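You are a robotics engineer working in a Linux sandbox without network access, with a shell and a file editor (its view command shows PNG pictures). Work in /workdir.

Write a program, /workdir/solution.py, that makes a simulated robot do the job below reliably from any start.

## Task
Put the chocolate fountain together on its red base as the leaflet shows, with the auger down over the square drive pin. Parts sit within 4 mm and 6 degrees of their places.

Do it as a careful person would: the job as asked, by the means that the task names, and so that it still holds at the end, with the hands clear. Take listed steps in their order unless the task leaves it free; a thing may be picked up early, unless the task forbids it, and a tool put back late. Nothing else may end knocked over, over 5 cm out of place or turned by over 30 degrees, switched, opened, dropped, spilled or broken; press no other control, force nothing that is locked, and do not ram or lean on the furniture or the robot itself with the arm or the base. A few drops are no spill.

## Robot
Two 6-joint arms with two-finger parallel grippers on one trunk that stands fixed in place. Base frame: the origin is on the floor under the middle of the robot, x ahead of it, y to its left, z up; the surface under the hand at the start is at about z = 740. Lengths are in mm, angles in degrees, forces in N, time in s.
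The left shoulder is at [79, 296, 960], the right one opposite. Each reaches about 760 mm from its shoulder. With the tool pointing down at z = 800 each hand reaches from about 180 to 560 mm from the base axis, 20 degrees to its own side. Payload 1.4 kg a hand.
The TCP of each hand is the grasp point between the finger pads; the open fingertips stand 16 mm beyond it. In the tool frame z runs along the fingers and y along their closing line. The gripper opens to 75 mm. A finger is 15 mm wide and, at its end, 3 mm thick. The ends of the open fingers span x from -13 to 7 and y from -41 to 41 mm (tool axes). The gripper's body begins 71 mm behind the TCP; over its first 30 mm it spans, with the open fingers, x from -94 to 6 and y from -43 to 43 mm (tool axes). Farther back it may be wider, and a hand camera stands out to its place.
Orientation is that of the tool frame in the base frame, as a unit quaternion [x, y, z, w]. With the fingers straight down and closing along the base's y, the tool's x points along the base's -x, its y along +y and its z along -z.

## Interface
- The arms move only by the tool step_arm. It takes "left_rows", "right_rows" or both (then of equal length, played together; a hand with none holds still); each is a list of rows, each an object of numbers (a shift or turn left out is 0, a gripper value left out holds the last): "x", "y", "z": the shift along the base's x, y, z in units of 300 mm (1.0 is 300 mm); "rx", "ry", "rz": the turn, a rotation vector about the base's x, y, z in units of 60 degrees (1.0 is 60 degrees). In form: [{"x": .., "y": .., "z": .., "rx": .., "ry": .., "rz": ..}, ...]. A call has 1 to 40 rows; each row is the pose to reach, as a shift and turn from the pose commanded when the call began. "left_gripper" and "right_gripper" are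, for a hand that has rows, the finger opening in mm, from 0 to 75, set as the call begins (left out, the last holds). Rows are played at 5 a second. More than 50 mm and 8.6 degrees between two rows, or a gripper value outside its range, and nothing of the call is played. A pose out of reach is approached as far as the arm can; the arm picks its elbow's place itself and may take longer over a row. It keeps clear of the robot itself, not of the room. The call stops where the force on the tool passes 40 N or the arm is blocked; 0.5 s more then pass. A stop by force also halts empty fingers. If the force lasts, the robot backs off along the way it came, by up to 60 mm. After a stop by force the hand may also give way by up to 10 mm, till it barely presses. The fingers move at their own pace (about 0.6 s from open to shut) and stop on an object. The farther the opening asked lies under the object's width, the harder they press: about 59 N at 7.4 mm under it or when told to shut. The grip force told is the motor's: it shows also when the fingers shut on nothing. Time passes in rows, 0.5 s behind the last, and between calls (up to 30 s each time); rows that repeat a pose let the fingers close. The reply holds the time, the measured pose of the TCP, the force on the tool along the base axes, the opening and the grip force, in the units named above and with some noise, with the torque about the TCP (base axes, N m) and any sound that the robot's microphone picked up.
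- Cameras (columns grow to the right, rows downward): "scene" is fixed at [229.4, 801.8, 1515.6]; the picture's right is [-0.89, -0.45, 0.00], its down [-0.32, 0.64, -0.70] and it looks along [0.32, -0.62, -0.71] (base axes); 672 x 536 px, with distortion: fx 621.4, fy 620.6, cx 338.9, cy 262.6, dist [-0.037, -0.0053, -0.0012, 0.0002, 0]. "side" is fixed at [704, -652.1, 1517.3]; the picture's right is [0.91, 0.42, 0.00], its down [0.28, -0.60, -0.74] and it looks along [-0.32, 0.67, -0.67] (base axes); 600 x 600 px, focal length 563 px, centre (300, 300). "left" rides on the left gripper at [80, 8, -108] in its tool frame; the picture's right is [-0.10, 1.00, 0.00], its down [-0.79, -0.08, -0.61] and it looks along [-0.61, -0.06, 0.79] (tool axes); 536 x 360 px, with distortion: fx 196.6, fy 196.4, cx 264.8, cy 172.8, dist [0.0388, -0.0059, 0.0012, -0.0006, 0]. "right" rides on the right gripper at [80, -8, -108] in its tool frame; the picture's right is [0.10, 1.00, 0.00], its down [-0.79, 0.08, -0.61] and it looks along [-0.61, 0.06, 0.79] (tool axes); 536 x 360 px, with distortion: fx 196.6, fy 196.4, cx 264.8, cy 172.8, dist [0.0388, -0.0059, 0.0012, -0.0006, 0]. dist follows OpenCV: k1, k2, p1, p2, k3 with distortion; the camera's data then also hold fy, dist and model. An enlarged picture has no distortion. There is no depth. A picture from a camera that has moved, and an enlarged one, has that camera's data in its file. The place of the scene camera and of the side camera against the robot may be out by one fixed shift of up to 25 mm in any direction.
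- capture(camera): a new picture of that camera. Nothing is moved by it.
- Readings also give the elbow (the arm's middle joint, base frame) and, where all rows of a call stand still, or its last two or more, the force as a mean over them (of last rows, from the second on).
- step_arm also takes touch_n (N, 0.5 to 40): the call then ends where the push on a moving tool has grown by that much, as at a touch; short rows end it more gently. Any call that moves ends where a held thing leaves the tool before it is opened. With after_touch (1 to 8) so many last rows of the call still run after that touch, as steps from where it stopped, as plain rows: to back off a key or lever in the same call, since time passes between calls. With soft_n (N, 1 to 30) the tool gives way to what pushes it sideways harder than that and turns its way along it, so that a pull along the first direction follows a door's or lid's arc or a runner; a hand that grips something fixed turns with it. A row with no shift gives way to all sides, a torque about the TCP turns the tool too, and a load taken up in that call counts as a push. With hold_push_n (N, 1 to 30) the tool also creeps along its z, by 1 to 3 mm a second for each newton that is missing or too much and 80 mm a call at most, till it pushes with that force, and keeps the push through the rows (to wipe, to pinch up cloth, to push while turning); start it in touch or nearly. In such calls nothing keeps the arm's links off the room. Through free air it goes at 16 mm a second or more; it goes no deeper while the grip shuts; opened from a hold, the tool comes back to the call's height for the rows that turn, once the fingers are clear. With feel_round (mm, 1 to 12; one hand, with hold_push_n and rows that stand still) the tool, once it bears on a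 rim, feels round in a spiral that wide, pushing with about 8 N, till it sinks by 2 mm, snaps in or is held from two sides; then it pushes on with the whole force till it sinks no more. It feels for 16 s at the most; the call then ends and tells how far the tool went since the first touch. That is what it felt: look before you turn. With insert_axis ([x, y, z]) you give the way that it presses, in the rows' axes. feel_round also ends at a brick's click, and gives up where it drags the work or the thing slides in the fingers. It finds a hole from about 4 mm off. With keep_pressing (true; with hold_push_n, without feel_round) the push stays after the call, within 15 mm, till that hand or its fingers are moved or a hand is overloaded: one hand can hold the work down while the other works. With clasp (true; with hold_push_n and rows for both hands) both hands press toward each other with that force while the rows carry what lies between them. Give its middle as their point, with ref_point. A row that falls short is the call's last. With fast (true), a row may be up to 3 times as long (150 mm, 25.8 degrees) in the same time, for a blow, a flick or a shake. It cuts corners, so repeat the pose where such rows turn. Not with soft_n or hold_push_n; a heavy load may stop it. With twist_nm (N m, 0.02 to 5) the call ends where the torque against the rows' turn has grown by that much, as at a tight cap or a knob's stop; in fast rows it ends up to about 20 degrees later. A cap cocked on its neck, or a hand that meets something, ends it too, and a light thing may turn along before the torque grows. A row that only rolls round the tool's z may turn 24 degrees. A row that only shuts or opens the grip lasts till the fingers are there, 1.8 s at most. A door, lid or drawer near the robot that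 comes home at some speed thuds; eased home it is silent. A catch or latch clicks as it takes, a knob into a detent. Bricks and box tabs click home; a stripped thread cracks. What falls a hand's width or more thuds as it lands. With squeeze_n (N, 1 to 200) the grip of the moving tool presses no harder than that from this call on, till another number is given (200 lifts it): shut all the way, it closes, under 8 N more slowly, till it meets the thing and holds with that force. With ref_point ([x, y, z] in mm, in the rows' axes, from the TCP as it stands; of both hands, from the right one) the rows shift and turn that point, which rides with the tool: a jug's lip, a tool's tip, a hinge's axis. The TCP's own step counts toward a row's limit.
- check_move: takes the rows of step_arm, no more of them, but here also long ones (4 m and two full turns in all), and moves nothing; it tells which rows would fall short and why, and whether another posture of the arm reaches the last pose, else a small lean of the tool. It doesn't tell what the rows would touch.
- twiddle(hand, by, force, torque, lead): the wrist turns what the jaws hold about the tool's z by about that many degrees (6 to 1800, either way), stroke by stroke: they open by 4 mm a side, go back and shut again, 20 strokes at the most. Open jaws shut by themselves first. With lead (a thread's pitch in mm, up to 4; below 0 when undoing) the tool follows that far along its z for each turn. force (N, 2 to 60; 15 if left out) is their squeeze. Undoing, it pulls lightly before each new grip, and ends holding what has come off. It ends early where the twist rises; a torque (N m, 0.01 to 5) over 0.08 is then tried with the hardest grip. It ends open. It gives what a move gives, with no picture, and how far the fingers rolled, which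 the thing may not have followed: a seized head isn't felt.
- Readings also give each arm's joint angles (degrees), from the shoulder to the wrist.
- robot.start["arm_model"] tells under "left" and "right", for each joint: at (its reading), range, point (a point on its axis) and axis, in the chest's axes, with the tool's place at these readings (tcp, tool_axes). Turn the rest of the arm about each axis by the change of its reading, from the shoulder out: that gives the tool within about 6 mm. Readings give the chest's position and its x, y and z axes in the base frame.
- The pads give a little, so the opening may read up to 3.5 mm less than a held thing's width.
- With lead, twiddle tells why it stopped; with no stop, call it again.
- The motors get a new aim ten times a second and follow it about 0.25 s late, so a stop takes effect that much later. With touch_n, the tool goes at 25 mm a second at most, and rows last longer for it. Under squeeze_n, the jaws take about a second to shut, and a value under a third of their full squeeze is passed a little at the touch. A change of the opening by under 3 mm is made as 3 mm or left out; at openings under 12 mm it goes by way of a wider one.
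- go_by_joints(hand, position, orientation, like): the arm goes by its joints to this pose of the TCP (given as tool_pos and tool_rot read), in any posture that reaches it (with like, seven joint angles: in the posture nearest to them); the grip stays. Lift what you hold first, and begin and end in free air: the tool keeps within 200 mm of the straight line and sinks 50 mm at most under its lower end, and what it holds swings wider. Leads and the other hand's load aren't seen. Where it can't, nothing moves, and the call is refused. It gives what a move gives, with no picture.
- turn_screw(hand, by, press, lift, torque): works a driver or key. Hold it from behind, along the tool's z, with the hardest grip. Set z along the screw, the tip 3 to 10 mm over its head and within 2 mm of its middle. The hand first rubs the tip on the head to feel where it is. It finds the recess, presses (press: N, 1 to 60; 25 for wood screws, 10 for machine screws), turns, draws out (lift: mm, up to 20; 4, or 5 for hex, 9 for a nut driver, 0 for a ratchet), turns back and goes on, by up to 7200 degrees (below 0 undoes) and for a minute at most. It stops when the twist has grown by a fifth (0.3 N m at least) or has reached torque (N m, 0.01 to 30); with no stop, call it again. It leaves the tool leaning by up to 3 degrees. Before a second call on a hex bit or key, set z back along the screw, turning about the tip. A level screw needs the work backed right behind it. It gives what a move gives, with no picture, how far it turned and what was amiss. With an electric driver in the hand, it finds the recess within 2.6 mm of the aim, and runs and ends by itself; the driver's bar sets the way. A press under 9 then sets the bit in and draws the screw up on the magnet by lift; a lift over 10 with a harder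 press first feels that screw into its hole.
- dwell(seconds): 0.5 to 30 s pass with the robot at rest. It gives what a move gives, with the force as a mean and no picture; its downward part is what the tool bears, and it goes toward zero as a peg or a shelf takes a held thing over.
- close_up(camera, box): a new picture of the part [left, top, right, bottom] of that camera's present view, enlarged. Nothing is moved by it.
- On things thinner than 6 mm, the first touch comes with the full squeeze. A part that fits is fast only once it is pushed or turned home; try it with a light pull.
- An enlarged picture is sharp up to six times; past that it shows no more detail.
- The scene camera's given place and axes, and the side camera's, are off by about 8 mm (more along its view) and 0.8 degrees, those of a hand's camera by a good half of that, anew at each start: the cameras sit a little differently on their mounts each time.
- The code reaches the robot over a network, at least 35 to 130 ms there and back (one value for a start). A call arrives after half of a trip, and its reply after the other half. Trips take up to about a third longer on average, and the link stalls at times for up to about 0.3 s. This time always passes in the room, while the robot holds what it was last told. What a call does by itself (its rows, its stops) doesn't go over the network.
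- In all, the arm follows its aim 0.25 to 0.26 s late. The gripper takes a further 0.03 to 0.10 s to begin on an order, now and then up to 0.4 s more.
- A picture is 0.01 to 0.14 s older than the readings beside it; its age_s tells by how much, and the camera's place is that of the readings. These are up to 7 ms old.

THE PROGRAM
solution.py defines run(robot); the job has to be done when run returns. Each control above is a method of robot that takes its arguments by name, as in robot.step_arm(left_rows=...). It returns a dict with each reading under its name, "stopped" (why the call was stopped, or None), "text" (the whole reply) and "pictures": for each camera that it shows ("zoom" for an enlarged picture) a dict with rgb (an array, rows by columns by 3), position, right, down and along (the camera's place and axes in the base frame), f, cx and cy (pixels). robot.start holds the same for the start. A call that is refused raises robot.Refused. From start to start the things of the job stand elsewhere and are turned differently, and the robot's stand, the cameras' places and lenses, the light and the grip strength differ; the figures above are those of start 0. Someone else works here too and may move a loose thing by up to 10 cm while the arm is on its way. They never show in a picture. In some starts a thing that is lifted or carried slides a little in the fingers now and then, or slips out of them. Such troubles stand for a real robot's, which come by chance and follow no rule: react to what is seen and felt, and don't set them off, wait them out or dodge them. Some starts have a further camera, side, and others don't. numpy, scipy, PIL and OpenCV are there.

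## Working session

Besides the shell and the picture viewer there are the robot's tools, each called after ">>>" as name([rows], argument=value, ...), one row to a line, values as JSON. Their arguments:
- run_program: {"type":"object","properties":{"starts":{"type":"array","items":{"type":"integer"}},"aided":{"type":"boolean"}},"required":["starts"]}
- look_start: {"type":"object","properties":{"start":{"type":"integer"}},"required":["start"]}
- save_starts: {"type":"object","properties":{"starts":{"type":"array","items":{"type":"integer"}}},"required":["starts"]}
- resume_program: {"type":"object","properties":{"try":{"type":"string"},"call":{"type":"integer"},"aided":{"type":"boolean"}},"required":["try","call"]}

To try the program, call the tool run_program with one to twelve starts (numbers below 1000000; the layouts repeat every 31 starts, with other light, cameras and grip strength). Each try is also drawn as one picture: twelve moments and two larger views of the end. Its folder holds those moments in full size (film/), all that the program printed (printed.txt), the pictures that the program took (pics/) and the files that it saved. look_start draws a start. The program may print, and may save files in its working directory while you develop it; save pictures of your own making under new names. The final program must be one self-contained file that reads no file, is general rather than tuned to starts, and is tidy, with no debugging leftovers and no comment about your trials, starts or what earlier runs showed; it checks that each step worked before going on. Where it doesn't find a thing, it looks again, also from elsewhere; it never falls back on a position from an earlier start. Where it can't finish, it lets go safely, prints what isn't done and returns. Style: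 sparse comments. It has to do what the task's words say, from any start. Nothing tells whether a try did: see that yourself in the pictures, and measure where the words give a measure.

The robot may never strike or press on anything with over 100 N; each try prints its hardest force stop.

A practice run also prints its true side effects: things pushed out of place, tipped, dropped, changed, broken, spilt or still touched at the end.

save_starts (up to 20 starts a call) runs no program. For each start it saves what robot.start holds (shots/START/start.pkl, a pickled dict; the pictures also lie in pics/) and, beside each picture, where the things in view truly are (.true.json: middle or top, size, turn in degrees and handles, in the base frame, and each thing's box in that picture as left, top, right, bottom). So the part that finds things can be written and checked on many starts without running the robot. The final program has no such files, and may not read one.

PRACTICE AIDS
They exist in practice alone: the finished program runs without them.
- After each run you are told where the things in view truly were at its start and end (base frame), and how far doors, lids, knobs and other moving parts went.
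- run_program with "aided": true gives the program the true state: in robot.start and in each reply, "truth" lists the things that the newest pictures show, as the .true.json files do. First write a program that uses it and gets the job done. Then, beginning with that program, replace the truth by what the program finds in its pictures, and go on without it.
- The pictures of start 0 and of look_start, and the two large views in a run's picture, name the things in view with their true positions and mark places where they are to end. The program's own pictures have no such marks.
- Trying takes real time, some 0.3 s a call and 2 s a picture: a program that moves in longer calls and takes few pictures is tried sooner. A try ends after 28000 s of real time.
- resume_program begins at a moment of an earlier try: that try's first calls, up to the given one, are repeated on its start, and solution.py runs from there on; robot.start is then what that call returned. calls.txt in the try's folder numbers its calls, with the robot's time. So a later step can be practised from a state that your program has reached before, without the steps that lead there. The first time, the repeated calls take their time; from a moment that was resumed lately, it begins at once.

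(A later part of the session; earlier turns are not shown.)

```bash
cd /workdir/dev; cat p7_job.py
```

```text
# ---------------------------------------------------------------- the job

PATIENCE = 36
AWKWARD = -4.5
TWIST = 15 * DEG


class Builder(Arms):
    def __init__(self, robot):
        super().__init__(robot)
        self.built, self.homes, self.spin, self.patience = [], {}, 0.0, PATIENCE
        self.fingers_seen, self.calibrated = set(), []
        self.moves, self.misgrips, self.insertions, self.corrections, self.setbacks = (Counter() for _ in range(5))

    def todo(self):
        return [name for name in PARTS if name not in self.built]

    # ---- finding things

    def viewpoints(self):
        """Yields cameras, and moves the arms on to new places in between."""
        def hand_views(points, skip):
            for point in points:
                for hand in sorted(HANDS, key=lambda h: length(MOUNT[h] - point) + 500 * bool(self.held[h])):
                    self.park(other_hand(hand))
                    if self.view_from(hand, np.r_[point[:2], TABLE_Z], 340, 50, skip=skip):
                        yield hand
                        break

        def fixed_views(*parked):
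            for hand in HANDS:
                self.park(hand, *parked)
            yield from self.fixed

        def last_places():
            return [self.last_seen[name] for name in self.lost() if self.last_seen.get(name) is not None]

        grid = np.array(box((450, 620, 330), (200, -50, 450, -250), [TABLE_Z]))
        yield from self.fixed + self.calibrated
        yield from fixed_views(*PARKED)
        yield from hand_views(last_places(), 0)
        yield from fixed_views(20, 270)
        yield from fixed_views(75, 240)
        yield from hand_views(grid, 0)
        yield from hand_views(last_places() + list(grid[:4]), 8)

    def comb(self, camera):
        """Searches what one camera shows for all lost things."""
        self.take_in(self.robot.dwell(seconds=0.5))
        view = self.snap(camera)
        self.study(camera, view)
        for name in self.lost():
            last = self.last_seen.get(name)
            if name in self.todo()[:1] and 'base' in self.known and last is not None and self.root(name) == name \
                    and length((last - self.place('base'))[:2]) < 25:
                support = PARTS[name].support
                self.find_on(camera, name, support, inverse(self.pose(support)) @ self.seat(name, 3),
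                             doubt((1.2, 1.2, 6), (3, 3, 0)))
            if name in self.known or self.root(name) != name:
                continue
            if name == 'peg block' and 'auger' in set(self.lost()) - set(self.built) - self.dropped:
                self.belief.put('auger', name, *ON_PEG)
            if name == 'auger' and 'peg block' in self.known:
                self.find_on(camera, name, 'peg block', *ON_PEG)
            if name not in self.known and (name != 'auger' or last is not None):
                self.find(camera, view, name)

    def hunt(self):
        """Looks for all lost things. Those that are only obstacles are given up after a while."""
        for count, camera in enumerate(self.viewpoints()):
            self.comb(camera)
            self.recheck()
            spare = {'leaflet', 'peg block'} if 'auger' in self.known else {'leaflet'}
            if count > 8 and spare.issuperset(self.lost()):
                self.wanted = [name for name in self.wanted if name in self.known]
            if not self.lost():
                return
        raise Trouble('not found: ' + ', '.join(self.lost()), PATIENCE / 2)

    def recheck(self):
        """Looks closely at each thing that was missed; if no camera shows it, it is lost."""
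        for name in sorted(self.missed & self.known):
            self.look(*[(camera, sorted(self.family(name) & self.known)) for camera in self.fixed + self.calibrated])
            if name in self.missed:
                print(f'The {name} is no longer where it was.')
                self.lose(name)

    def calibrate(self, hand):
        """Learns the arm's errors from the things that its camera sees."""
        self.park(other_hand(hand))
        marks = sorted(('base', 'bowl', 'large tier', 'small tier'),
                       key=lambda name: abs(self.place(name)[1] - 100 - 100 * SIDE[hand]))
        for skip, name in itertools.product((0, 6), marks):
            if self.view_from(hand, self.place(name) + 40 * UP, 330, 45, 60, skip):
                if hand not in self.fingers_seen and self.calibrate_fingers(hand):
                    self.fingers_seen.add(hand)
                before = copy.deepcopy((self.belief, self.missed, self.unspun))
                if len(self.look((hand, ()))) > max(1, len(self.missed)):
                    self.calibrated.append(hand)
                    return
                self.belief, self.missed, self.unspun = before
        raise Trouble(f'the {hand} camera shows nothing that is known', PATIENCE / 3)

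    def take_stock(self):
        if not self.known:
            for hand in HANDS:
                if hand not in self.fingers_seen and self.calibrate_fingers(hand):
                    self.fingers_seen.add(hand)
                self.park(hand)
        else:
            self.look(*[(camera, ()) for camera in self.fixed])
        self.recheck()
        for hand in HANDS[::-1]:
            if self.lost():
                self.hunt()
                self.look(*[(camera, ()) for camera in self.fixed])
                DBG.state(self, 'found')  #D
            if hand not in self.calibrated:
                self.calibrate(hand)
                self.recheck()
                DBG.state(self, 'calibrated')  #D
        if self.lost():
            self.hunt()
        for name in PARTS:
            self.homes.setdefault(name, self.place(name)[:2])

    def read_pin(self):
        """Finds how the square drive pin is turned."""
        self.belief.put('pin', 'base', np.eye(4), doubt(0.1, 0))
        for skip, hand in itertools.product((0, 4, 10), sorted(HANDS, key=lambda h: bool(self.held[h]))):
            self.park(other_hand(hand))
            if self.view_from(hand, self.place('base') + 100 * UP, 190, 40, 30, skip):
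                if not self.look((hand, ())) & self.family('base'):
                    self.missed.add('base')
                    raise Trouble('the base is not seen')
                self.known.add('pin')
                self.unspun.add('pin')
                if 'pin' in self.look((hand, ['pin'])):
                    DBG.state(self, 'pin')  #D
                    return
                self.known.discard('pin')
        raise Trouble('the drive pin is not seen', PATIENCE / 3)

    # ---- taking and leaving parts

    def arrive(self, hand, goal):
        """Travels to the goal and makes sure that all things are still in their places."""
        self.park(other_hand(hand))
        self.travel(hand, goal)
        self.look((hand, ()), *[(camera, ()) for camera in self.fixed])
        before = set(self.known)
        self.recheck()
        if before - self.known:
            raise Trouble('something has been moved')

    def take(self, name, plan):
        """Grips the part."""
        hand, axes = plan.hand, (self.pose(name) @ plan.grip)[:3, :3]
        out, first, near = (np.eye(3)[2], 30, 2) if toppled(self.pose(name)) else (np.eye(3)[1], 12, 0.8)

        def goal(short=0):
            T = self.pose(name)
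            spin = turn_vector(axes @ (T @ plan.grip)[:3, :3].T) @ T[:3, 2]
            lead = wrap(spin / (2 * np.pi), 0.5) * Auger.PITCH * (name == 'auger' and not plan.rescue)
            return backed_off(T @ frame(turn(UP * spin), UP * lead) @ plan.grip, short * out)

        def fail(what):
            self.grip(hand, plan.opening)
            self.shift(hand, backed_off(goal(), plan.way), touch_n=20)
            self.missed.add(self.root(name))
            self.lose(name)
            raise Trouble(f'the {name} {what}')

        def sight(strict):
            if name not in self.look((hand, [name])) and (strict or self.root(name) in self.missed):
                fail('is not where it was')

        self.arrive(hand, backed_off(goal(), plan.way))
        if abs(self.opening[hand] - plan.opening) > 3:
            self.grip(hand, plan.opening)
        self.unspun |= {name} & {'auger'}
        sight(True)
        self.tried.append(goal())
        self.shift(hand, goal(first))
        sight(False)
        self.steer(hand, goal(first / 2.4), within=(1, 2), tries=2)
        self.steer(hand, goal(), within=(near + 0.2, near + 0.4), tries=3, touch_n=15)
        sight(False)
        self.steer(hand, goal(), within=(near, near), tries=3, touch_n=15)
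        DBG.log('grip miss', (inverse(goal()) @ self.pose(hand))[:3, 3].round(1))  #D
        if length(goal()[:3, 3] - self.place(hand)) > 5 + 2 * self.misgrips[name]:
            self.misgrips[name] += 1
            fail('is not reached')
        self.grip(hand, 0)
        most = plan.opening - 6 if plan.rescue else plan.width + 1.5
        if not plan.width - 3.6 - max(self.misgrips[name] - 2, 0) < self.opening[hand] < most:
            self.misgrips[name] += 1
            fail('is not well between the fingers')
        T = inverse(self.pose(hand)) @ self.pose(name)
        R = turn(righting(T[:3, 2], unit(T[:3, 2] * [1, 0, 1]))) @ T[:3, :3]
        self.belief.put(name, hand, frame(R, T[:3, 3] * [1, 0, 1]), doubt(1.5, (2, 2, 5 * (name == 'auger'))))
        self.belief.loosen(hand, doubt(1, 0.3))
        self.held[hand], self.taken[hand] = name, plan
        if abs(self.opening[hand] - plan.width + 1.5) > 2.5:
            self.slide(hand, 2, 4, 6)
        DBG.inhand(self, hand)  #D

    def pick(self, name, plan):
        self.take(name, plan)
        self.hoist(plan.hand, HOVER)
        self.check_hold(plan.hand)

    def check_hold(self, hand):
        """Finds how the part lies in the fingers, allowing for ever larger slides."""
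        name = self.held[hand]
        for shift in (0.5, 6, 12):
            self.slide(hand, shift, 1.5 * shift, 0.6 + shift / 2)
            if name in self.look((hand, [name])):
                DBG.inhand(self, hand)  #D
                return
            self.shift(hand, moved(self.pose(hand), 2 * UP))
        if self.patience > 0 and not self.taken[hand].rescue:
            raise Trouble(f'the {name} is not seen in the {hand} hand', 3)

    def align(self, hand, T):
        self.steer(hand, self.holding(hand, T), self.belief.local(self.held[hand])[:3, 3], (0.5, 3), 4)

    def lower(self, hand, target, until, mouth):
        """Lowers the held part along target(height), with care at the mouth. Gives the height where it ended."""
        def offset():
            height = self.place(self.held[hand])[2] - target(0)[2, 3]
            return height, length((self.place(self.held[hand]) - target(height)[:3, 3])[:2])

        (height, aside), lag, waits = offset(), -4.0, 0
        while height > until - 1 and lag < (3 if height < until + 2 else 7):
            step = np.clip((height - (max(mouth, until) if height > mouth - 4 else until)) / 2.5, 2.5, 12)
            if aside > 0.8 and 0.5 < height - mouth < 6 and waits < 4:
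                step, waits = 0, waits + 1
            aimed = height - step
            stopped = self.nudge(hand, self.holding(hand, target(aimed)))
            height, aside = offset()
            lag = 0.8 * lag + height - aimed
            DBG.offset(self, self.held[hand], target(0), f'lag {lag:.1f}')  #D
            if stopped or self.rest[hand][2] - self.stretch(hand)[2] > 20:
                break
        return height

    def let_go(self, hand, parent, pose, spread):
        name, self.held[hand] = self.held[hand], None
        self.belief.put(name, parent, inverse(self.pose(parent)) @ pose, spread)
        self.grip(hand, self.opening[hand] + 10)
        self.grip(hand, WIDE_OPEN)
        self.shift(hand, backed_off(self.pose(hand), WAYS_IN[1]))

    def resting_places(self, hand):
        """Yields upright and then lying poses to leave the held part in, with scores for going on from there."""
        name = self.held[hand]
        spots = [] if self.taken[hand].rescue else self.spots(name)
        if spots:
            feet, onward = map(np.array, zip(*spots))
            yield frame(about_z(SPINS), feet[:, None]).reshape(-1, 4, 4), np.repeat(onward, len(SPINS))
        if name in TOPPLED:
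            beds, onward = free_beds(self.spaces(), name, self.corners())
            yield beds @ frame(about_z(-bearing_from(ORIGIN, self.belief.local(name)[2]))), onward

    def resting_place(self, hand):
        for poses, onward in self.resting_places(hand):
            scores = seat_scores(self.space(hand, False), poses[0, :3, 3], HOVER, self.holding(hand, poses)) + onward
            if np.isfinite(scores).any():
                return poses[scores.argmax()]
        raise Trouble(f'no place to put the {self.held[hand]} down', 4)

    def set_down(self, hand):
        """Leaves the held part on the table, or the auger on its peg."""
        name = self.held[hand]
        R, foot = split(self.resting_place(hand))
        lying = toppled(R)
        pegged = name == 'auger' and not lying
        DBG.log('set down', name, foot, R[:, 2] * 10)  #D

        def target(height):
            return frame(R, (self.peg() if pegged else foot) + height * UP)

        self.arrive(hand, self.holding(hand, target(HOVER + 20 * pegged)))
        self.check_hold(hand)
        self.look(*[(camera, [name]) for camera in self.fixed])
        self.align(hand, target(12 + 18 * pegged))
        height = self.lower(hand, target, -3, 18 if pegged else -10)
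        self.press(hand, -1)
        if height > (12 if lying else 5):
            raise Trouble(f'the {name} does not reach the table')
        rest = frame(R, [*self.place(name)[:2], target(0)[2, 3]])
        self.let_go(hand, 'peg block' if pegged else None, rest, on_table(name, rest, 2, 10))
        if name not in self.look((hand, [name])):
            self.lose(name)

    def peg(self):
        return (self.pose('peg block') @ ON_PEG[0])[:3, 3]

    def corners(self):
        return np.array(list(self.homes.values()))

    def spots(self, name):
        if name == 'auger':
            return [(self.peg(), 0)] if 'peg block' in self.known else []
        return free_spots(self.spaces(), self.things(), name, self.corners())

    def make_way(self):
        """Moves a part that would be hard to fit from where it is. Gives whether there was one."""
        spaces, things, todo = self.spaces(), self.things(), self.todo()
        for name in todo:
            direct = plan_fitting(spaces, things, name).score
            if direct < AWKWARD and self.root(name) == name and (self.moves[name] < 2 or np.isinf(direct)):
                plan = plan_relay(spaces, things, name, self.spots(name))
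                if name in TOPPLED and toppled(things[name]):
                    rescue = plan_rescue(spaces, name, self.corners())
                    plan = best_plan([plan, rescue._replace(score=rescue.score - 1)])
                DBG.log('relay?', name, round(direct, 1), round(plan.score, 1), plan.hand, plan.rescue)  #D
                if plan.score > max(direct + 1.5, -25 if name == todo[0] else AWKWARD):
                    self.pick(name, plan)
                    self.moves[name] += 1
                    self.set_down(plan.hand)
                    return True
        return False

    # ---- fitting parts

    def seat(self, name, height=0.0):
        """The part's pose that high over its seat. The way leads through the top of its support, which may lean."""
        part, base = PARTS[name], self.pose('pin' if name == 'auger' else 'base')
        top = carry(self.pose(part.support), getattr(SOLIDS[part.support], 'height', 0) * UP[None])[0]
        lean = (top - base[:3, 3]) * [1, 1, 0] * np.clip(height / (part.mouth - part.seat), 0, 1)
        return moved(base @ frame(about_z(self.spin)), lean + UP * (part.seat + height))

    def height(self, name):
        return self.place(name)[2] - self.place('base')[2] - PARTS[name].seat

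    def misfit(self, name):
        """How far the part is from its place; under 1 is good."""
        axis = carry(self.pose(name), np.outer([0, min(SOLIDS[name].height, 90)], UP)) - self.place('base')
        return max(length(axis[:, :2]).max() / 2.7, abs(self.height(name)) / 2, self.lean(name) / (2.5 * DEG))

    def lean(self, name):
        return length(self.pose(name)[:2, 2])

    def survey_top(self, hand, name):
        """Looks at the part and the fountain's top with all cameras. Gives what was seen."""
        top = [name] + (self.built or ['base'])[-2:]
        for tube in set(self.built) & {'long tube', 'short tube', 'auger'}:
            self.belief.loosen(tube, doubt(0, (0.4, 0.4, 0)))
        seen = self.look((hand, [name]), *[(camera, top) for camera in self.lens if camera != hand])
        DBG.offset(self, name, self.seat(name), f'misfit {self.misfit(name):.2f}')  #D
        if not seen & (self.family('base') - {name}):
            self.missed.add('base')
            raise Trouble('the fountain is not seen')
        return seen

    def watch(self, hand):
        self.slide(hand, 0.7, 1)
        if self.held[hand] not in self.survey_top(hand, self.held[hand]):
            self.check_hold(hand)

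    def post_observer(self, hand):
        """Brings the other hand's camera to bear on the fountain's top, clear of where this hand will go."""
        name, other = self.held[hand], other_hand(hand)
        home = self.holding(hand, self.seat(name))
        busy = self.space(hand).balls(np.array([home, backed_off(home, WAYS_IN[1])])).reshape(-1, 4)
        point = self.place('base') + UP * (PARTS[name].over - 10)
        if self.view_from(other, point, 280, 20, 35, 3 * (self.insertions[name] - 1), busy):
            self.look((other, ()))

    def choose_spin(self, hand):
        """Settles from which side the held part is fitted. Gives whether there is one."""
        name = self.held[hand]
        part, spins = PARTS[name], SPINS[::18] if name == 'auger' else SPINS
        self.spin = 0.0
        seats = self.seat(name) @ frame(about_z(spins))
        scores = seat_scores(self.space(hand, False), seats[0, :3, 3], part.over - part.seat + HOVER,
                             self.holding(hand, seats))
        self.spin = spins[scores.argmax()]
        DBG.log('spin score', round(scores.max(), 1))  #D
        return np.isfinite(scores.max())

    def wiggle(self, hand, until):
        """Circles a part that has stuck under a light push, and twists the auger. Gives whether it sank."""
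        name = self.held[hand]
        self.press(hand, 7)
        start = self.height(name)
        for radius in (1.5, 2.5, 3.5, 5):
            now, foot = self.pose(hand), self.place(name)
            twists = 3 * radius * DEG * np.sin(np.arange(13) * np.pi / 6) * (name == 'auger')
            path = frame(about_z(twists), foot + np.vstack([ring(radius, 0, 12), ORIGIN]))
            self.play(hand, path @ moved(now, -foot), touch_n=15)
            DBG.offset(self, name, self.seat(name), 'wiggle')  #D
            if self.height(name) < max(start - 2, until + 2):
                return True
        return False

    def work_down(self, hand, until):
        """Lowers the held part onto the fountain until it is that high over its seat."""
        name = self.held[hand]
        for _ in range(4):
            height = self.lower(hand, lambda h: self.seat(name, h), until, PARTS[name].mouth - PARTS[name].seat)
            if until and height < until + 4:
                return
            self.press(hand, -1)
            self.watch(hand)
            if self.height(name) < until + 2:
                return
            if self.height(name) < height + 1.5 and not self.wiggle(hand, until):
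                break
        if name == 'auger':
            self.known.discard('pin')
        raise Trouble(f'the {name} does not go down')

    def install(self, hand):
        name = self.held[hand]
        over, mouth = PARTS[name].over - PARTS[name].seat, PARTS[name].mouth - PARTS[name].seat
        self.insertions[name] += 1
        self.park(other_hand(hand))
        self.travel(hand, self.holding(hand, self.seat(name, over + HOVER)))
        self.post_observer(hand)
        self.watch(hand)
        self.align(hand, self.seat(name, over + 13))
        self.watch(hand)
        self.align(hand, self.seat(name, over + 11))
        if over > mouth + 15:
            self.work_down(hand, mouth + 12)
            self.watch(hand)
        self.work_down(hand, 0)
        self.settle(hand)

    def settle(self, hand):
        """Stands the seated part upright, lets go of it and checks it."""
        name, before = self.held[hand], np.inf
        for _ in range(3):
            if not 0.7 < self.misfit(name) < before + 0.05:
                break
            before = self.misfit(name)
            # a push on a tier would tip the tower
            for depth in (0, 0, 0) if 'tier' in name else (2, 1, 1):
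                self.nudge(hand, self.holding(hand, self.seat(name, self.height(name) - depth)), 7)
            self.press(hand, -1)
            self.watch(hand)
        if self.height(name) > 2.5 or self.misfit(name) > 1.3 + 0.3 * self.insertions[name]:
            raise Trouble(f'the {name} does not go home')
        self.let_go(hand, PARTS[name].support, self.pose(name), doubt((0.8, 0.8, 1.2), (1.5, 1.5, 3 * (name == 'auger'))))
        self.inspect(hand, name)

    def inspect(self, hand, name):
        """Counts a part that was left on the fountain as built if it sits well."""
        if name not in self.survey_top(hand, name):
            self.belief.loosen(name, doubt((2, 2, 6), (4, 4, 0)))
            self.unspun |= {name} & {'auger'}
            if self.view_from(hand, self.place(name) + 20 * UP, 220, 35, 30):
                self.look((hand, ()))
            if name not in self.survey_top(hand, name):
                self.lose(name)
                raise Trouble(f'the {name} is not on the fountain')
        rocks = name == 'short tube' and self.lean(name) > 0.9 * DEG and self.corrections[name] < 3
        if self.misfit(name) < 1 + 0.25 * min(self.corrections[name], 3) and not rocks:
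            self.built.append(name)
            DBG.state(self, name)  #D

    def correct(self, name):
        """Grips a part that sits badly and sets it right. One that can rock on its seat is turned to stand firm."""
        options, plans = grips(name, SPINS, PARTS[name].tilts[1] * DEG), []
        for space in self.spaces():
            scores = seat_scores(space.without(name), self.place(name), HOVER, self.pose(name) @ options)
            plans.append(Plan(scores.max(), space.hand, options[scores.argmax()], WAYS_IN[1], WIDE_OPEN,
                              PARTS[name].width, False))
        plan = best_plan(plans)
        if np.isinf(plan.score):
            raise Trouble(f'no grip on the {name}', 4)
        self.corrections[name] += 1
        self.take(name, plan)
        self.spin = 0.0
        self.spin = turn_vector(self.seat(name)[:3, :3].T @ self.pose(name)[:3, :3])[2]
        self.post_observer(plan.hand)
        self.watch(plan.hand)
        if name in ('short tube', 'crown'):
            self.hoist(plan.hand, 28)
            self.spin = max(self.spin - TWIST, self.spin + TWIST, key=lambda spin: self.space(plan.hand).posture(
                self.holding(plan.hand, frame(about_z(spin), self.place(name)))).slack)
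            self.align(plan.hand, self.seat(name, 26))
            self.watch(plan.hand)
        if self.height(name) > 2:
            self.work_down(plan.hand, 0)
        self.settle(plan.hand)

    # ---- the whole

    def advance(self):
        """Does the next step of the job."""
        self.take_stock()
        name, hand = self.todo()[0], next((hand for hand in HANDS if self.held[hand]), None)
        DBG.log('=====', name, hand)  #D
        if name == 'auger' and 'pin' not in self.known:
            self.read_pin()
        elif hand and self.held[hand] == name and not self.taken[hand].rescue and self.choose_spin(hand):
            self.install(hand)
        elif hand:
            self.set_down(hand)
        elif self.root(name) == 'base':
            self.inspect(min(HANDS, key=lambda h: length(self.place(h) - self.place(name))), name)
            if name not in self.built:
                self.correct(name)
        elif not self.make_way():
            plan = plan_fitting(self.spaces(), self.things(), name)
            if np.isinf(plan.score):
                raise Trouble(f'no grip on the {name}', 4)
            DBG.log('plan', round(plan.score, 1), plan.hand, plan.way)  #D
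            self.pick(name, plan)

    def attempt(self, step, *arguments):
        """Runs a step. Gives the weight of its trouble, or 0."""
        try:
            step(*arguments)
        except (Trouble, self.robot.Refused, np.linalg.LinAlgError) as trouble:
            print(f'Setback: {trouble}')
            DBG.log('TROUBLE', trouble, '' if isinstance(trouble, Trouble) else traceback.format_exc())  #D
            self.setbacks[str(trouble)] += 1
            return getattr(trouble, 'weight', 1) + self.setbacks[str(trouble)] - 1
        return 0

    def withdraw_both(self):
        for hand in HANDS:
            self.attempt(self.withdraw, hand)

    def build(self):
        while self.todo() and self.patience > 0:
            weight = self.attempt(self.advance)
            self.patience -= weight + 0.15
            if weight:
                self.withdraw_both()
        for hand in HANDS:
            for _ in range(4):
                if self.held[hand] and self.attempt(self.set_down, hand):
                    self.withdraw_both()
        for hand in HANDS:
            self.attempt(self.park, hand)
        return self.todo()


def run(robot):
    undone = Builder(robot).build()
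    print('Not fitted: ' + ', '.join(undone) if undone else 'The fountain is put together.')
```

```bash
cd /workdir/dev; cat p6_cell.py
```

```text
# ---------------------------------------------------------------- seeing

class Trouble(Exception):
    """A step didn't work out. weight: how much it counts towards giving up."""

    def __init__(self, what, weight=1):
        super().__init__(what)
        self.weight = weight


LOOSE = ('base', 'leaflet', 'bowl', 'large tier', 'small tier', 'peg block', 'auger', 'long tube', 'short tube', 'crown')
# a ring on the top face (radius, height) and the range of its redness
PAINT = {'base': (42, 70, 0.3, 1.0), 'peg block': (24, 12, 0.08, 0.35)}
LEAST_SUPPORT = {'base': 0.3, 'peg block': 0.4, 'leaflet': 0.56}
ON_PEG = frame(t=12 * UP), doubt((0.7, 0.7, 0.3), (0.8, 0.8, 0))
Find = namedtuple('Find', 'support fit view mark pose spread rivals', defaults=(None,) * 6)


def read_pose(reply, hand):
    return frame(Rotation.from_quat(reply[f'{hand}_tool_rot']).as_matrix(), reply[f'{hand}_tool_pos'])


def ring(radius, z, count=16):
    angles = np.arange(count) * 2 * np.pi / count
    return np.c_[radius * np.cos(angles), radius * np.sin(angles), z + 0 * angles]


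def painted(view, name, T):
    """Whether the thing's colour shows at its pose T in the camera's frame."""
    if name not in PAINT:
        return True
    radius, z, low, high = PAINT[name]
    return low < view.redness(carry(T, ring(radius, z))) < high


def on_table(name, T, shift, degrees, rise=0.2, lean=0.1):
    """The doubt of a thing at T that may be shifted over the table and turned about the upright."""
    to_thing = adjoint(frame(T[:3, :3].T, SHAPES[name].middle))
    spread = to_thing @ doubt((shift, shift, rise), (lean, lean, degrees)) @ to_thing.T
    spread[5] = spread[:, 5] = spread[5] * bool(SHAPES[name].period)
    return spread


def convincing(fit, share):
    """The more a fit would change, the better it has to be."""
    if fit is None:
        return False
    bold = np.clip((fit.news - 6) / 8, 0, 1)
    whole = share > 0.5 * bold or fit.support > 0.72
    return fit.support > 0.36 + 0.12 * bold and whole and fit.strain < 5 and fit.count > 30


def other_hand(hand):
    return HANDS[1 - HANDS.index(hand)]


class Eyes:
    """The cameras, and what the robot believes of itself and of the things on the table."""

    def __init__(self, robot):
        self.robot, self.belief = robot, Belief()
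        self.lens = {camera: View(picture) for camera, picture in robot.start['pictures'].items()}
        self.fixed = [camera for camera in self.lens if camera not in HANDS]
        self.read = {hand: read_pose(robot.start, hand) for hand in HANDS}
        self.mount, self.opening, self.held, self.last_seen = {}, {}, dict.fromkeys(HANDS), {}
        self.best_support = Counter()
        self.known, self.missed, self.unspun, self.dropped = set(), set(), set(), set()
        for camera in self.fixed:
            view = self.lens[camera]
            self.belief.put(f'{camera} camera', None, frame(view.R, view.p), doubt(19, 0.7))
        for hand, play in zip(HANDS, (2, 12)):
            self.mount[hand] = inverse(self.read[hand]) @ frame(self.lens[hand].R, self.lens[hand].p)
            self.belief.put(f'{hand} stand', None, frame(t=MOUNT[hand]), doubt((play, play, 12), 0.3))
            self.belief.put(f'{hand} joints', f'{hand} stand', np.eye(4), doubt(1.5 * DEG, 3))
            self.belief.put(hand, f'{hand} joints', np.eye(4), doubt(3, 1))
            self.belief.put(f'{hand} camera', hand, self.mount[hand], doubt(4, 0.5))
        self.take_in(robot.start)
        for hand in HANDS:
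            self.belief.P = narrowed(self.belief.P, self.belief.relative(None, hand, ORIGIN)[1][:3], 10)

    def take_in(self, reply):
        for hand in HANDS:
            self.opening[hand] = reply[f'{hand}_opening']
            self.track(hand, read_pose(reply, hand))

    def track(self, hand, T):
        step = inverse(self.read[hand]) @ T
        way = length(step[:3, 3]) + 3 * length(turn_vector(step[:3, :3])) / DEG
        self.belief.loosen(hand, doubt(0.5, 0.11) * way / 100 + doubt(0.2, 0.04) * min(way / 3, 1))
        self.read[hand] = T
        self.belief.nominal[f'{hand} joints'] = moved(T, -MOUNT[hand])
        self.belief.basis[f'{hand} joints'] = Posture(hand, T).screws()

    def pose(self, name):
        return self.belief.pose(name)

    def place(self, name):
        return self.pose(name)[:3, 3]

    def error(self, hand):
        return inverse(self.read[hand]) @ self.pose(hand)

    def balls(self, hand, extra=None):
        return Space(hand, self.error(hand), {}).balls(self.pose(hand), extra)

    def root(self, name):
        """The lowest thing of the stack that this one is part of."""
        parent = self.belief.parent.get(name)
        return self.root(parent) if parent in SHAPES else name

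    def family(self, name):
        return {other for other in SHAPES if self.root(other) == name}

    def lose(self, name):
        """Counts the thing, and what stands on it, as lost."""
        self.last_seen[name] = self.place(name)
        if self.belief.parent[name] is not None:
            self.belief.put(name, None, frame(t=self.place(name)), doubt(0, 0))
        self.known -= self.family(name)
        self.missed.discard(name)

    def slide(self, hand, shift, degrees, askew=0.6):
        """Allows for the held part to have slid between the finger pads."""
        name = self.held[hand]
        to_part = adjoint(inverse(self.belief.local(name)))
        self.belief.loosen(name, to_part @ doubt((shift, 0.4, shift), (askew, degrees, askew)) @ to_part.T)

    def screens(self, camera):
        """All that may hide something from the camera, by name, in the camera's frame."""
        to_camera = inverse(self.pose(f'{camera} camera'))
        screens = {name: [(SHAPES[name], *split(to_camera @ self.pose(name)))] for name in self.known}
        screens['stand'] = [(solid, *split(to_camera)) for solid in STAND]
        for hand in HANDS:
            blocks = hand_blocks(round(self.opening[hand]))
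            screens[hand] = [(block, *split(to_camera @ self.pose(hand))) for block in blocks]
            if hand != camera:
                screens[hand].append(carry_balls(to_camera, self.balls(hand)))
        return screens

    def snap(self, camera, names=()):
        """A new picture, enlarged on the named things."""
        lens, corners = self.lens[camera], []
        for name in names:
            shape = SHAPES[name]
            T, spread = self.belief.expect(f'{camera} camera', name, shape.middle)
            points = carry(T, shape.edges(-T[:3, 3] @ T[:3, :3], 8)[0])
            margin = 3 + min(9 + 3 * np.sqrt(spread[0, 0] + spread[1, 1]), 45) * lens.f / length(points).mean()
            uv = lens.pixels(points[points[:, 2] > 15])
            corners += [uv - margin, uv + margin]
        return self.enlarge(camera, corners)

    def enlarge(self, camera, corners):
        lens = self.lens[camera]
        corners = np.clip(np.vstack(corners or [[0, 0], lens.size]), 0, lens.size)
        share = max((np.ptp(corners, axis=0) / lens.size).max(), 1 / 6) if len(corners) else 1
        if share > 0.9:
            return View(self.robot.capture(camera=camera)['pictures'][camera])
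        size = lens.size * share
        low = np.clip((corners.min(0) + corners.max(0) - size) / 2, 0, lens.size - size)
        return View(self.robot.close_up(camera=camera, box=np.r_[low, low + size].tolist())['pictures']['zoom'])

    def share_seen(self, camera, view, name, screens):
        shape = SHAPES[name]
        T = inverse(self.pose(f'{camera} camera')) @ self.pose(name)
        middle = T[:3, :3] @ shape.middle + T[:3, 3]
        if middle[2] < 30 or shape.size * view.f / length(middle) < 11:
            return 0.0
        points = carry(T, shape.edges(-T[:3, 3] @ T[:3, :3], shape.size / 8)[0])
        seen = points[view.shows(points)]
        return (~hidden(seen, [s for other in screens if other != name for s in screens[other]])).sum() / len(points)

    def match(self, camera, view, name, screens, pinned=False):
        """Fits the thing's outline. pinned: its place in the picture is known better than the filter has it."""
        shape = SHAPES[name]
        T, spread = self.belief.expect(f'{camera} camera', name, shape.middle)
        if pinned:
            ray = unit(T[:3, :3] @ shape.middle + T[:3, 3])
            spread = narrowed(spread, np.pad(skew(ray), ((0, 0), (0, 3))), 2 + shape.size / 30)
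        others = [s for other in screens if other != name for s in screens[other]]
        fit = locate(view, shape, *split(T), spread, others, name in self.unspun)
        if fit is not None and fit.count:
            fit.news = np.linalg.slogdet(np.eye(6) + fit.information @ spread)[1] / 2
            return fit
        return None

    def recognise(self, camera, view, name, screens, share):
        """Fits the thing where it is expected, or else where a nudge or a slide in the fingers may have put it."""
        fit, root = self.match(camera, view, name, screens), self.root(name)
        in_hand = name == self.held.get(camera)
        if in_hand or share > 0.6 and not convincing(fit, share) and self.belief.parent[root] is None:
            before = self.belief.P.copy()
            if in_hand:
                self.slide(camera, 4, 5)
            else:
                self.belief.loosen(root, on_table(root, self.pose(root), 6, 5))
            wider = self.match(camera, view, name, screens)
            if convincing(wider, share) and wider.support > 0.5 and (
                    fit is None or fit.strain > 3.5 or wider.support > fit.support + 0.06):
                DBG.log('WIDER', name, fit and (round(fit.support, 2), round(fit.strain, 1)), round(wider.support, 2))  #D
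                return wider
            self.belief.P = before
        return fit

    def accept(self, camera, view, name, fit):
        if name in self.unspun:
            T = inverse(self.pose(f'{camera} camera')) @ self.pose(name)
            self.belief.spin(name, turn_vector(T[:3, :3].T @ fit.R)[2])
            self.unspun.discard(name)
        self.best_support[name] = max(self.best_support[name], fit.support)
        self.belief.fuse(f'{camera} camera', name, SHAPES[name], fit, view.f)

    def study(self, camera, view):
        """Fits all known things in the picture, the largest first. Gives those that are there."""
        DBG.keep(self, camera, view)  #D
        if camera in HANDS:
            self.track(camera, frame(view.R, view.p) @ inverse(self.mount[camera]))
        eye, seen, absent = self.place(f'{camera} camera'), set(), set()
        for name in sorted(self.known, key=lambda n: length(self.place(n) - eye) / min(SHAPES[n].size, 100)):
            screens = self.screens(camera)
            share = self.share_seen(camera, view, name, screens)
            fit = self.recognise(camera, view, name, screens, share) if share > 0.15 else None
            if convincing(fit, share):
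                self.accept(camera, view, name, fit)
                seen.add(name)
            elif fit and fit.count > 40 and share > 0.35 and fit.support < (0.28 if share > 0.55 else 0.15):
                absent.add(name)
            fit and DBG.fit(self, camera, view, name, fit, share, name in seen)  #D
        DBG.picture(self, camera, view)  #D
        self.missed |= {self.root(name) for name in absent - set(self.held.values())}
        self.missed -= {self.root(name) for name in seen}
        return seen

    def look(self, *shots):
        """Takes and studies a picture for each (camera, names) that can show one of the names. Gives what was seen."""
        self.take_in(self.robot.dwell(seconds=0.5))
        views = []
        for camera, names in shots:
            lens, screens = copy.copy(self.lens[camera]), self.screens(camera)
            lens.f, lens.centre, lens.size = 6 * lens.f, 6 * lens.centre, 6 * lens.size
            shown = [name for name in names if self.share_seen(camera, lens, name, screens) > 0.15]
            if shown or not names:
                views.append((camera, self.snap(camera, shown)))
        seen = set().union(*[self.study(camera, view) for camera, view in views])
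        self.missed -= {self.root(name) for name in seen}
        return seen

    def calibrate_fingers(self, hand):
        """Finds how the hand's camera sits, from the fingers' outline."""
        wire, view = finger_wire(self.opening[hand]), self.snap(hand)
        T, spread = self.belief.expect(f'{hand} camera', hand, wire.middle)
        fit = locate(view, wire, *split(T), spread, [])
        DBG.log('fingers', hand, fit and round(fit.support, 2))  #D
        if fit is not None and fit.support > 0.55:
            self.belief.fuse(f'{hand} camera', hand, wire, fit, view.f)
            return True
        return False

    def rivals(self, name, T):
        """The known things whose place this one would take at T."""
        shape, solids = SHAPES[name], {**SOLIDS, 'peg block': SHAPES['peg block']}
        points, core = carry(T, np.array([shape.middle, 5 * UP])), [0.7 * min(getattr(shape, 'radius', 35), 35), 2]
        return {other for other in self.known
                if (solids[other].distance(carry(inverse(self.pose(other)), points)) < core).any()}

    def doubtful(self, name):
        """Whether a part that stands on the table may have been mistaken for another."""
        return name in PARTS and self.belief.parent[name] is None and self.best_support[name] < 0.65

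    def vacant(self, camera, name, T):
        """Whether the thing could be at T and be seen there, for all that is known."""
        middle = carry(inverse(self.pose(f'{camera} camera')) @ T, SHAPES[name].middle[None])
        return all(map(self.doubtful, self.rivals(name, T))) and not hidden(middle, self.screens(camera).get('leaflet', []))[0]

    def fixtures(self, camera):
        return [s for other, group in self.screens(camera).items() if other not in SHAPES for s in group]

    def standing(self, camera, view, name, z, near):
        """The likeliest poses of a thing that stands at height z."""
        shape, eye = SHAPES[name], self.pose(f'{camera} camera')
        step = 10.0 if name == 'leaflet' else 3.0
        xs, ys = np.arange(500 if name == 'leaflet' else 170, 980, step), np.arange(-480, 780, step)
        angles = np.arange(-30, 31, 5) * DEG if name == 'leaflet' else np.arange(6) * shape.period / 6
        poses = frame(about_z(np.unique(angles)), z * UP)
        scores = scan(view, eye, shape, xs, ys, self.fixtures(camera), poses)
        if near is not None:
            scores[:, np.hypot(xs[:, None] - near[0], ys - near[1]) < 130] *= 1.4
        found = [(scores[:, i, j].max(), moved(poses[scores[:, i, j].argmax()], [xs[i], ys[j], 0]))
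                 for i, j in peaks(scores.max(0), 11, 0.05)[:40]]
        found = [(s, T) for s, T in found if self.vacant(camera, name, T) and painted(view, name, inverse(eye) @ T)]
        return [T for s, T in found[:3] if s > 0.55 * found[0][0]]

    def sites(self, camera, view, name):
        """Places where a part may have fallen: where the table isn't bare, in the bowl, on the peg block."""
        grid = np.stack(np.broadcast_arrays(np.arange(190, 850, 5.0)[:, None], np.arange(-480, 780, 5.0), TABLE_Z), -1)
        screens = [s for group in self.screens(camera).values() for s in group]
        score = clutter(view, carry(inverse(self.pose(f'{camera} camera')), grid + 12 * UP), screens)
        score = score / (1 + (length((grid - self.last_seen[name])[..., :2]) / 300) ** 2) * (grid[..., 0] > 210)
        DBG.log('sites', [(grid[i, j, :2], round(float(score[i, j]), 3)) for i, j in peaks(np.float32(score), 15, 0.004)[:5]])  #D
        sites = [(grid[i, j], 55) for i, j in peaks(np.float32(score), 15, max(0.004, score.max() / 3))[:3]]
        if name == 'auger' and 'peg block' in self.known:
            sites.insert(0, (self.place('peg block') + 12 * UP, 36))
        return sites + [(self.place('bowl') + 4 * UP, 76)] * ('bowl' in self.known)

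    def finds_standing(self, camera, view, name):
        """Yields (enlarged picture, the thing to fit in it, pose, doubt) for each place where the thing may stand."""
        mark = next((rider for rider in ('bowl', 'auger') if self.belief.parent.get(rider) == name), name)
        rise = 0 if mark == name else self.belief.local(mark)[2, 3]
        for T in self.standing(camera, view, mark, TABLE_Z + rise, self.last_seen.get(name)):
            T, spread = moved(T, -rise * UP), on_table(name, T, 300, 6)
            self.belief.put(name, None, T, spread)
            yield self.snap(camera, [mark]), mark, T, spread

    def finds_fallen(self, camera, view, name):
        """Yields the same for each way in which the part may have fallen."""
        shape, eye = SHAPES[name], self.pose(f'{camera} camera')
        for site, reach in self.sites(camera, view, name):
            corners = carry(inverse(eye), site + np.vstack([ring(reach + shape.size, 0), ring(reach, shape.height)]))
            if not view.shows(corners).any():
                continue
            close, steps = self.enlarge(camera, [view.pixels(corners)]), np.arange(-reach, reach + 1, 2.0)
            poses = moved(fallen_poses(name), site)
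            scores = scan(close, eye, shape, steps, steps, self.fixtures(camera), poses)
            ranked = [np.unravel_index(k, scores.shape) for k in np.argsort(-scores, axis=None)[:3000]]
            chosen = []
            for k, i, j in ranked:
                T = moved(poses[k], [steps[i], steps[j], 0])
                if len(chosen) < 3 and scores[k, i, j] > max(0.08, 0.75 * scores.max()) and all(
                        T[:3, 2] @ other[:3, 2] < 0.98 or length(T[:3, 3] - other[:3, 3]) > 15 for other in chosen):
                    chosen.append(T)
                    DBG.log('fallen', site, round(float(scores[k, i, j]), 2), T[:3, 3], T[:3, 2] * 10)  #D
            for T in chosen:
                leaning = name not in TOPPLED and abs(T[2, 2]) < 0.999 or site[2] > TABLE_Z + 30
                if self.vacant(camera, name, T):
                    yield close, name, T, on_table(name, T, 30, 5, *((6, 6) if leaning else (0.5, 0.5)))

    def best_find(self, camera, name, finds, least, enough):
        """Checks the finds in their pictures until one has enough support. Gives the best with more than the least."""
        best = Find(0)
        for close, mark, T, spread in finds:
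            self.belief.put(name, None, T, spread)
            rivals = self.rivals(mark, self.pose(mark))
            screens = {other: group for other, group in self.screens(camera).items() if other not in rivals}
            DBG.keep(self, camera, close, mark)  #D
            fit = self.match(camera, close, mark, screens, True)
            needed = max([best.support, LEAST_SUPPORT.get(mark, least)] + [self.best_support[r] + 0.05 for r in rivals])
            good = fit and fit.support > needed and painted(close, mark, frame(fit.R, fit.t))
            if good and self.share_seen(camera, close, mark, screens) > 0.45:
                best = Find(fit.support, fit, close, mark, T, spread, rivals)
            DBG.log('candidate', camera, name, T[:3, 3], T[:3, 2] * 10, fit and round(fit.support, 2), good, rivals)  #D
            fit and DBG.fit(self, camera, close, mark, fit, 1, good)  #D
            DBG.picture(self, camera, close)  #D
            if best.support > enough:
                break
        return best

    def find(self, camera, view, name):
        """Searches the picture for a lost thing: standing, or else fallen."""
        if 'auger' in self.family(name):
            self.unspun |= self.family(name) & {'auger', 'peg block'}
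        least, sure = (0.55, 0.75) if name in self.dropped else (0.48, 0.6)
        best = self.best_find(camera, name, self.finds_standing(camera, view, name), least, 0.68)
        if name in PARTS and self.last_seen.get(name) is not None and best.support < sure:
            fallen = self.best_find(camera, name, self.finds_fallen(camera, view, name), max(best.support, 0.55), 0.75)
            best = fallen if fallen.support else best
        if best.support:
            self.known -= best.rivals
            self.best_support[best.mark] = 0
            self.belief.put(name, None, best.pose, best.spread)
            self.accept(camera, best.view, best.mark, best.fit)
            self.known |= self.family(name) - {'pin'}

    def find_on(self, camera, name, support, pose, spread):
        """Looks for a lost thing at one place, on top of another."""
        last = self.last_seen.get(name)
        self.belief.put(name, support, pose, spread)
        self.known.add(name)
        self.unspun |= {name} & {'auger'}
        if name not in self.look((camera, [name])):
            self.lose(name)
            self.last_seen[name] = last


# ---------------------------------------------------------------- moving

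PARKED = (45, 250)


def apart(A, B):
    """The shift and the turn, along the base's axes, from pose B to pose A."""
    return np.r_[A[:3, 3] - B[:3, 3], turn_vector(A[:3, :3] @ B[:3, :3].T)]


def stepped(T, step):
    return frame(turn(step[3:]) @ T[:3, :3], T[:3, 3] + step[:3])


class Arms(Eyes):
    """Moves the arms by true poses. The joints are soft: the stretch from reading to command sets the force."""

    def __init__(self, robot):
        super().__init__(robot)
        self.command, self.rest = dict(self.read), {hand: np.zeros(6) for hand in HANDS}
        self.wanted, self.taken, self.tried = list(LOOSE), {}, []

    def lost(self):
        return [name for name in self.wanted if name not in self.known]

    def things(self):
        return {name: self.pose(name) for name in self.known - set(self.held.values())}

    def space(self, hand, shared=True):
        other = other_hand(hand)
        others = self.balls(other, self.load(other)) if shared else None
        return Space(hand, self.error(hand), self.things(), others, 150 * bool(self.lost()), self.tried)

    def spaces(self):
        return [self.space(hand, False) for hand in HANDS]

    def load(self, hand):
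        """Balls round the fingers and what they hold, in the tool's frame."""
        balls, name = finger_balls(self.opening[hand]), self.held[hand]
        return balls if name is None else np.vstack([balls, carry_balls(self.belief.local(name), SOLIDS[name].balls())])

    def holding(self, hand, T):
        """The tool pose that brings the held part to T."""
        return T @ inverse(self.belief.local(self.held[hand]))

    def reading(self, hand, T):
        """What the motors will read with the tool truly at T."""
        guess = T @ inverse(self.error(hand))
        error = Posture(hand, guess).screws() @ self.belief.x[self.belief.slot[f'{hand} joints']]
        true = self.pose(f'{hand} stand') @ moved(guess, -MOUNT[hand]) @ frame(turn(error[3:]), error[:3])
        return T @ inverse(true @ self.belief.local(hand)) @ guess

    def stretch(self, hand):
        return apart(self.command[hand], self.read[hand])

    def play(self, hand, poses, **options):
        """Moves the hand through the poses. Gives why it was stopped, if it was."""
        poses, start, stopped = [self.reading(hand, T) for T in poses], self.read[hand], None
        while poses and not stopped:
            batch, poses = poses[:40], poses[40:]
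            steps = np.array([apart(T, start) for T in batch])
            rows = [dict(zip(('x', 'y', 'z', 'rx', 'ry', 'rz'), row))
                    for row in (steps / np.repeat([300, 60 * DEG], 3)).tolist()]
            reply = self.robot.step_arm(**{f'{hand}_rows': rows}, **options)
            self.take_in(reply)
            DBG.move(self, hand, start, batch, options, reply)  #D
            stopped = reply['stopped'] or ('out of reach' if 'out of reach' in reply['text'] else None)
            start = batch[-1]
            self.command[hand] = self.read[hand] if stopped else stepped(self.command[hand], steps[-1])
        name = self.held[hand]
        if name and (self.opening[hand] < self.taken[hand].width / 2 or 'left the tool' in (stopped or '')):
            self.held[hand] = None
            self.dropped.add(name)
            self.lose(name)
            raise Trouble(f'the {name} slipped out of the {hand} hand')
        return stopped

    def shift(self, hand, goal, pace=20, **options):
        return self.play(hand, sweep(hand, self.pose(hand), goal, pace), **options)

    def steer(self, hand, goal, point=ORIGIN, within=(0.5, 1.5), tries=6, **options):
        """In free air, corrects until the point of the tool is at its goal, level and upright within the given mm.

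        The joints stick and jump, so after so many tries it settles for less and less.
        """
        for level, upright in np.outer([1] * tries + [2, 2, 2.5, 3, 3, 4, 5], within):
            now = self.pose(hand)
            miss = (carry(goal, point[None]) - carry(now, point[None]))[0]
            square = length(apart(goal, now)[3:]) < 0.5 * DEG + 0.5 * DEG * level
            if abs(miss[2]) < upright:
                if square and length(miss[:2]) < level:
                    break
                miss[2] = 0
            R = (now if square else goal)[:3, :3]
            if self.shift(hand, frame(R, carry(now, point[None])[0] + miss - R @ point), **options):
                break
            if length(self.stretch(hand)[:3]) > 22:
                self.shift(hand, stepped(self.pose(hand), -self.stretch(hand)))
                raise Trouble(f'the {hand} hand is held up')
        self.rest[hand] = self.stretch(hand)

    def nudge(self, hand, goal, give=3.5):
        """A step towards the goal for a hand that may be hemmed in: it strains sideways by give at most."""
        now, strained = self.pose(hand), self.stretch(hand) - self.rest[hand]
        most = np.r_[give, give, np.inf, np.array([1.3, 1.3, 2]) * DEG]
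        return self.shift(hand, stepped(now, np.clip(strained + apart(goal, now), -most, most) - strained), touch_n=15)

    def press(self, hand, depth):
        """Sets the command that far under the reading."""
        self.shift(hand, moved(self.pose(hand), -UP * (depth + self.stretch(hand)[2])))

    def hoist(self, hand, rise):
        """Lifts the hand straight up in short steps."""
        start = self.pose(hand)
        for _ in range(int(rise / 10) + 4):
            height = self.place(hand)[2] - start[2, 3]
            if height > rise - 4:
                return
            self.shift(hand, moved(start, UP * (height + 12)), 8)
        raise Trouble(f'the {hand} hand does not come up')

    def travel(self, hand, goal):
        route = plan_route(self.space(hand), self.pose(hand), goal, self.load(hand), 22 if self.held[hand] else 32)
        if route is None:
            raise Trouble(f'no free way for the {hand} arm')
        DBG.route(self, hand, route)  #D
        stopped = self.play(hand, route)
        if stopped:
            raise Trouble(f'the {hand} arm was stopped: {stopped}')
        if length(self.stretch(hand)[:3]) > 15:
            self.command[hand] = self.read[hand]

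    def grip(self, hand, opening):
        self.play(hand, [self.pose(hand)] * 5, **{f'{hand}_gripper': float(min(opening, WIDE_OPEN))})

    def park(self, hand, bearing=PARKED[0], reach=PARKED[1]):
        bearing *= DEG * SIDE[hand]
        goal = frame(aim(bearing, 35 * DEG), MOUNT[hand] + [reach * np.cos(bearing), reach * np.sin(bearing), 70])
        if length(goal[:3, 3] - self.place(hand)) > 30:
            self.travel(hand, goal)

    def withdraw(self, hand):
        """Takes the hand out of any tight spot: straight up with a part, open and backwards without."""
        if not self.held[hand] and self.opening[hand] < WIDE_OPEN - 5:
            self.grip(hand, WIDE_OPEN)
        ways = [(0, 24, 0)] if self.held[hand] else [*WAYS_IN[[1, 0, 2]] / 2, *WAYS_DOWN / 2]
        for _ in range(9):
            poses = np.array([backed_off(self.pose(hand), way) for way in [ORIGIN] + ways])
            gaps, slacks = self.space(hand).check(poses, self.load(hand))
            scores = np.where(slacks > 0, np.minimum(gaps, 16), -np.inf)[1:]
            if gaps[0] > 17 or scores.max() < min(gaps[0] - 2, 6) and not self.held[hand] or np.isinf(scores.max()):
                return
            if self.held[hand]:
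                self.hoist(hand, 24)
            elif self.shift(hand, poses[1 + scores.argmax()], touch_n=20):
                return

    def view_from(self, hand, point, distance, elevation, room=40, skip=0, busy=np.zeros((0, 4))):
        """Brings the hand's camera to bear on the point, clear of the busy balls. Gives whether there was a way."""
        def in_sight(T):
            eye = carry(T, CAMERA_AT[None])[0]
            screens = [carry_balls(frame(t=-eye), np.vstack([self.balls(other_hand(hand)), busy]))]
            screens += [(SHAPES[name], *split(moved(self.pose(name), -eye))) for name in self.known & {'leaflet'}]
            return hidden(point + np.array(box((-25, 25), (-25, 25), (-25, 25))) - eye, screens).mean() < 0.2

        space = self.space(hand)
        space.others = np.vstack([space.others, busy])
        poses = [T for T in lookouts(space, point, distance, elevation, room) if in_sight(T)]
        for T in (poses[skip:] + poses[:skip])[:4]:
            if plan_route(self.space(hand), self.pose(hand), T, self.load(hand), 32) is not None:
                self.travel(hand, T)
                return True
        return False
```

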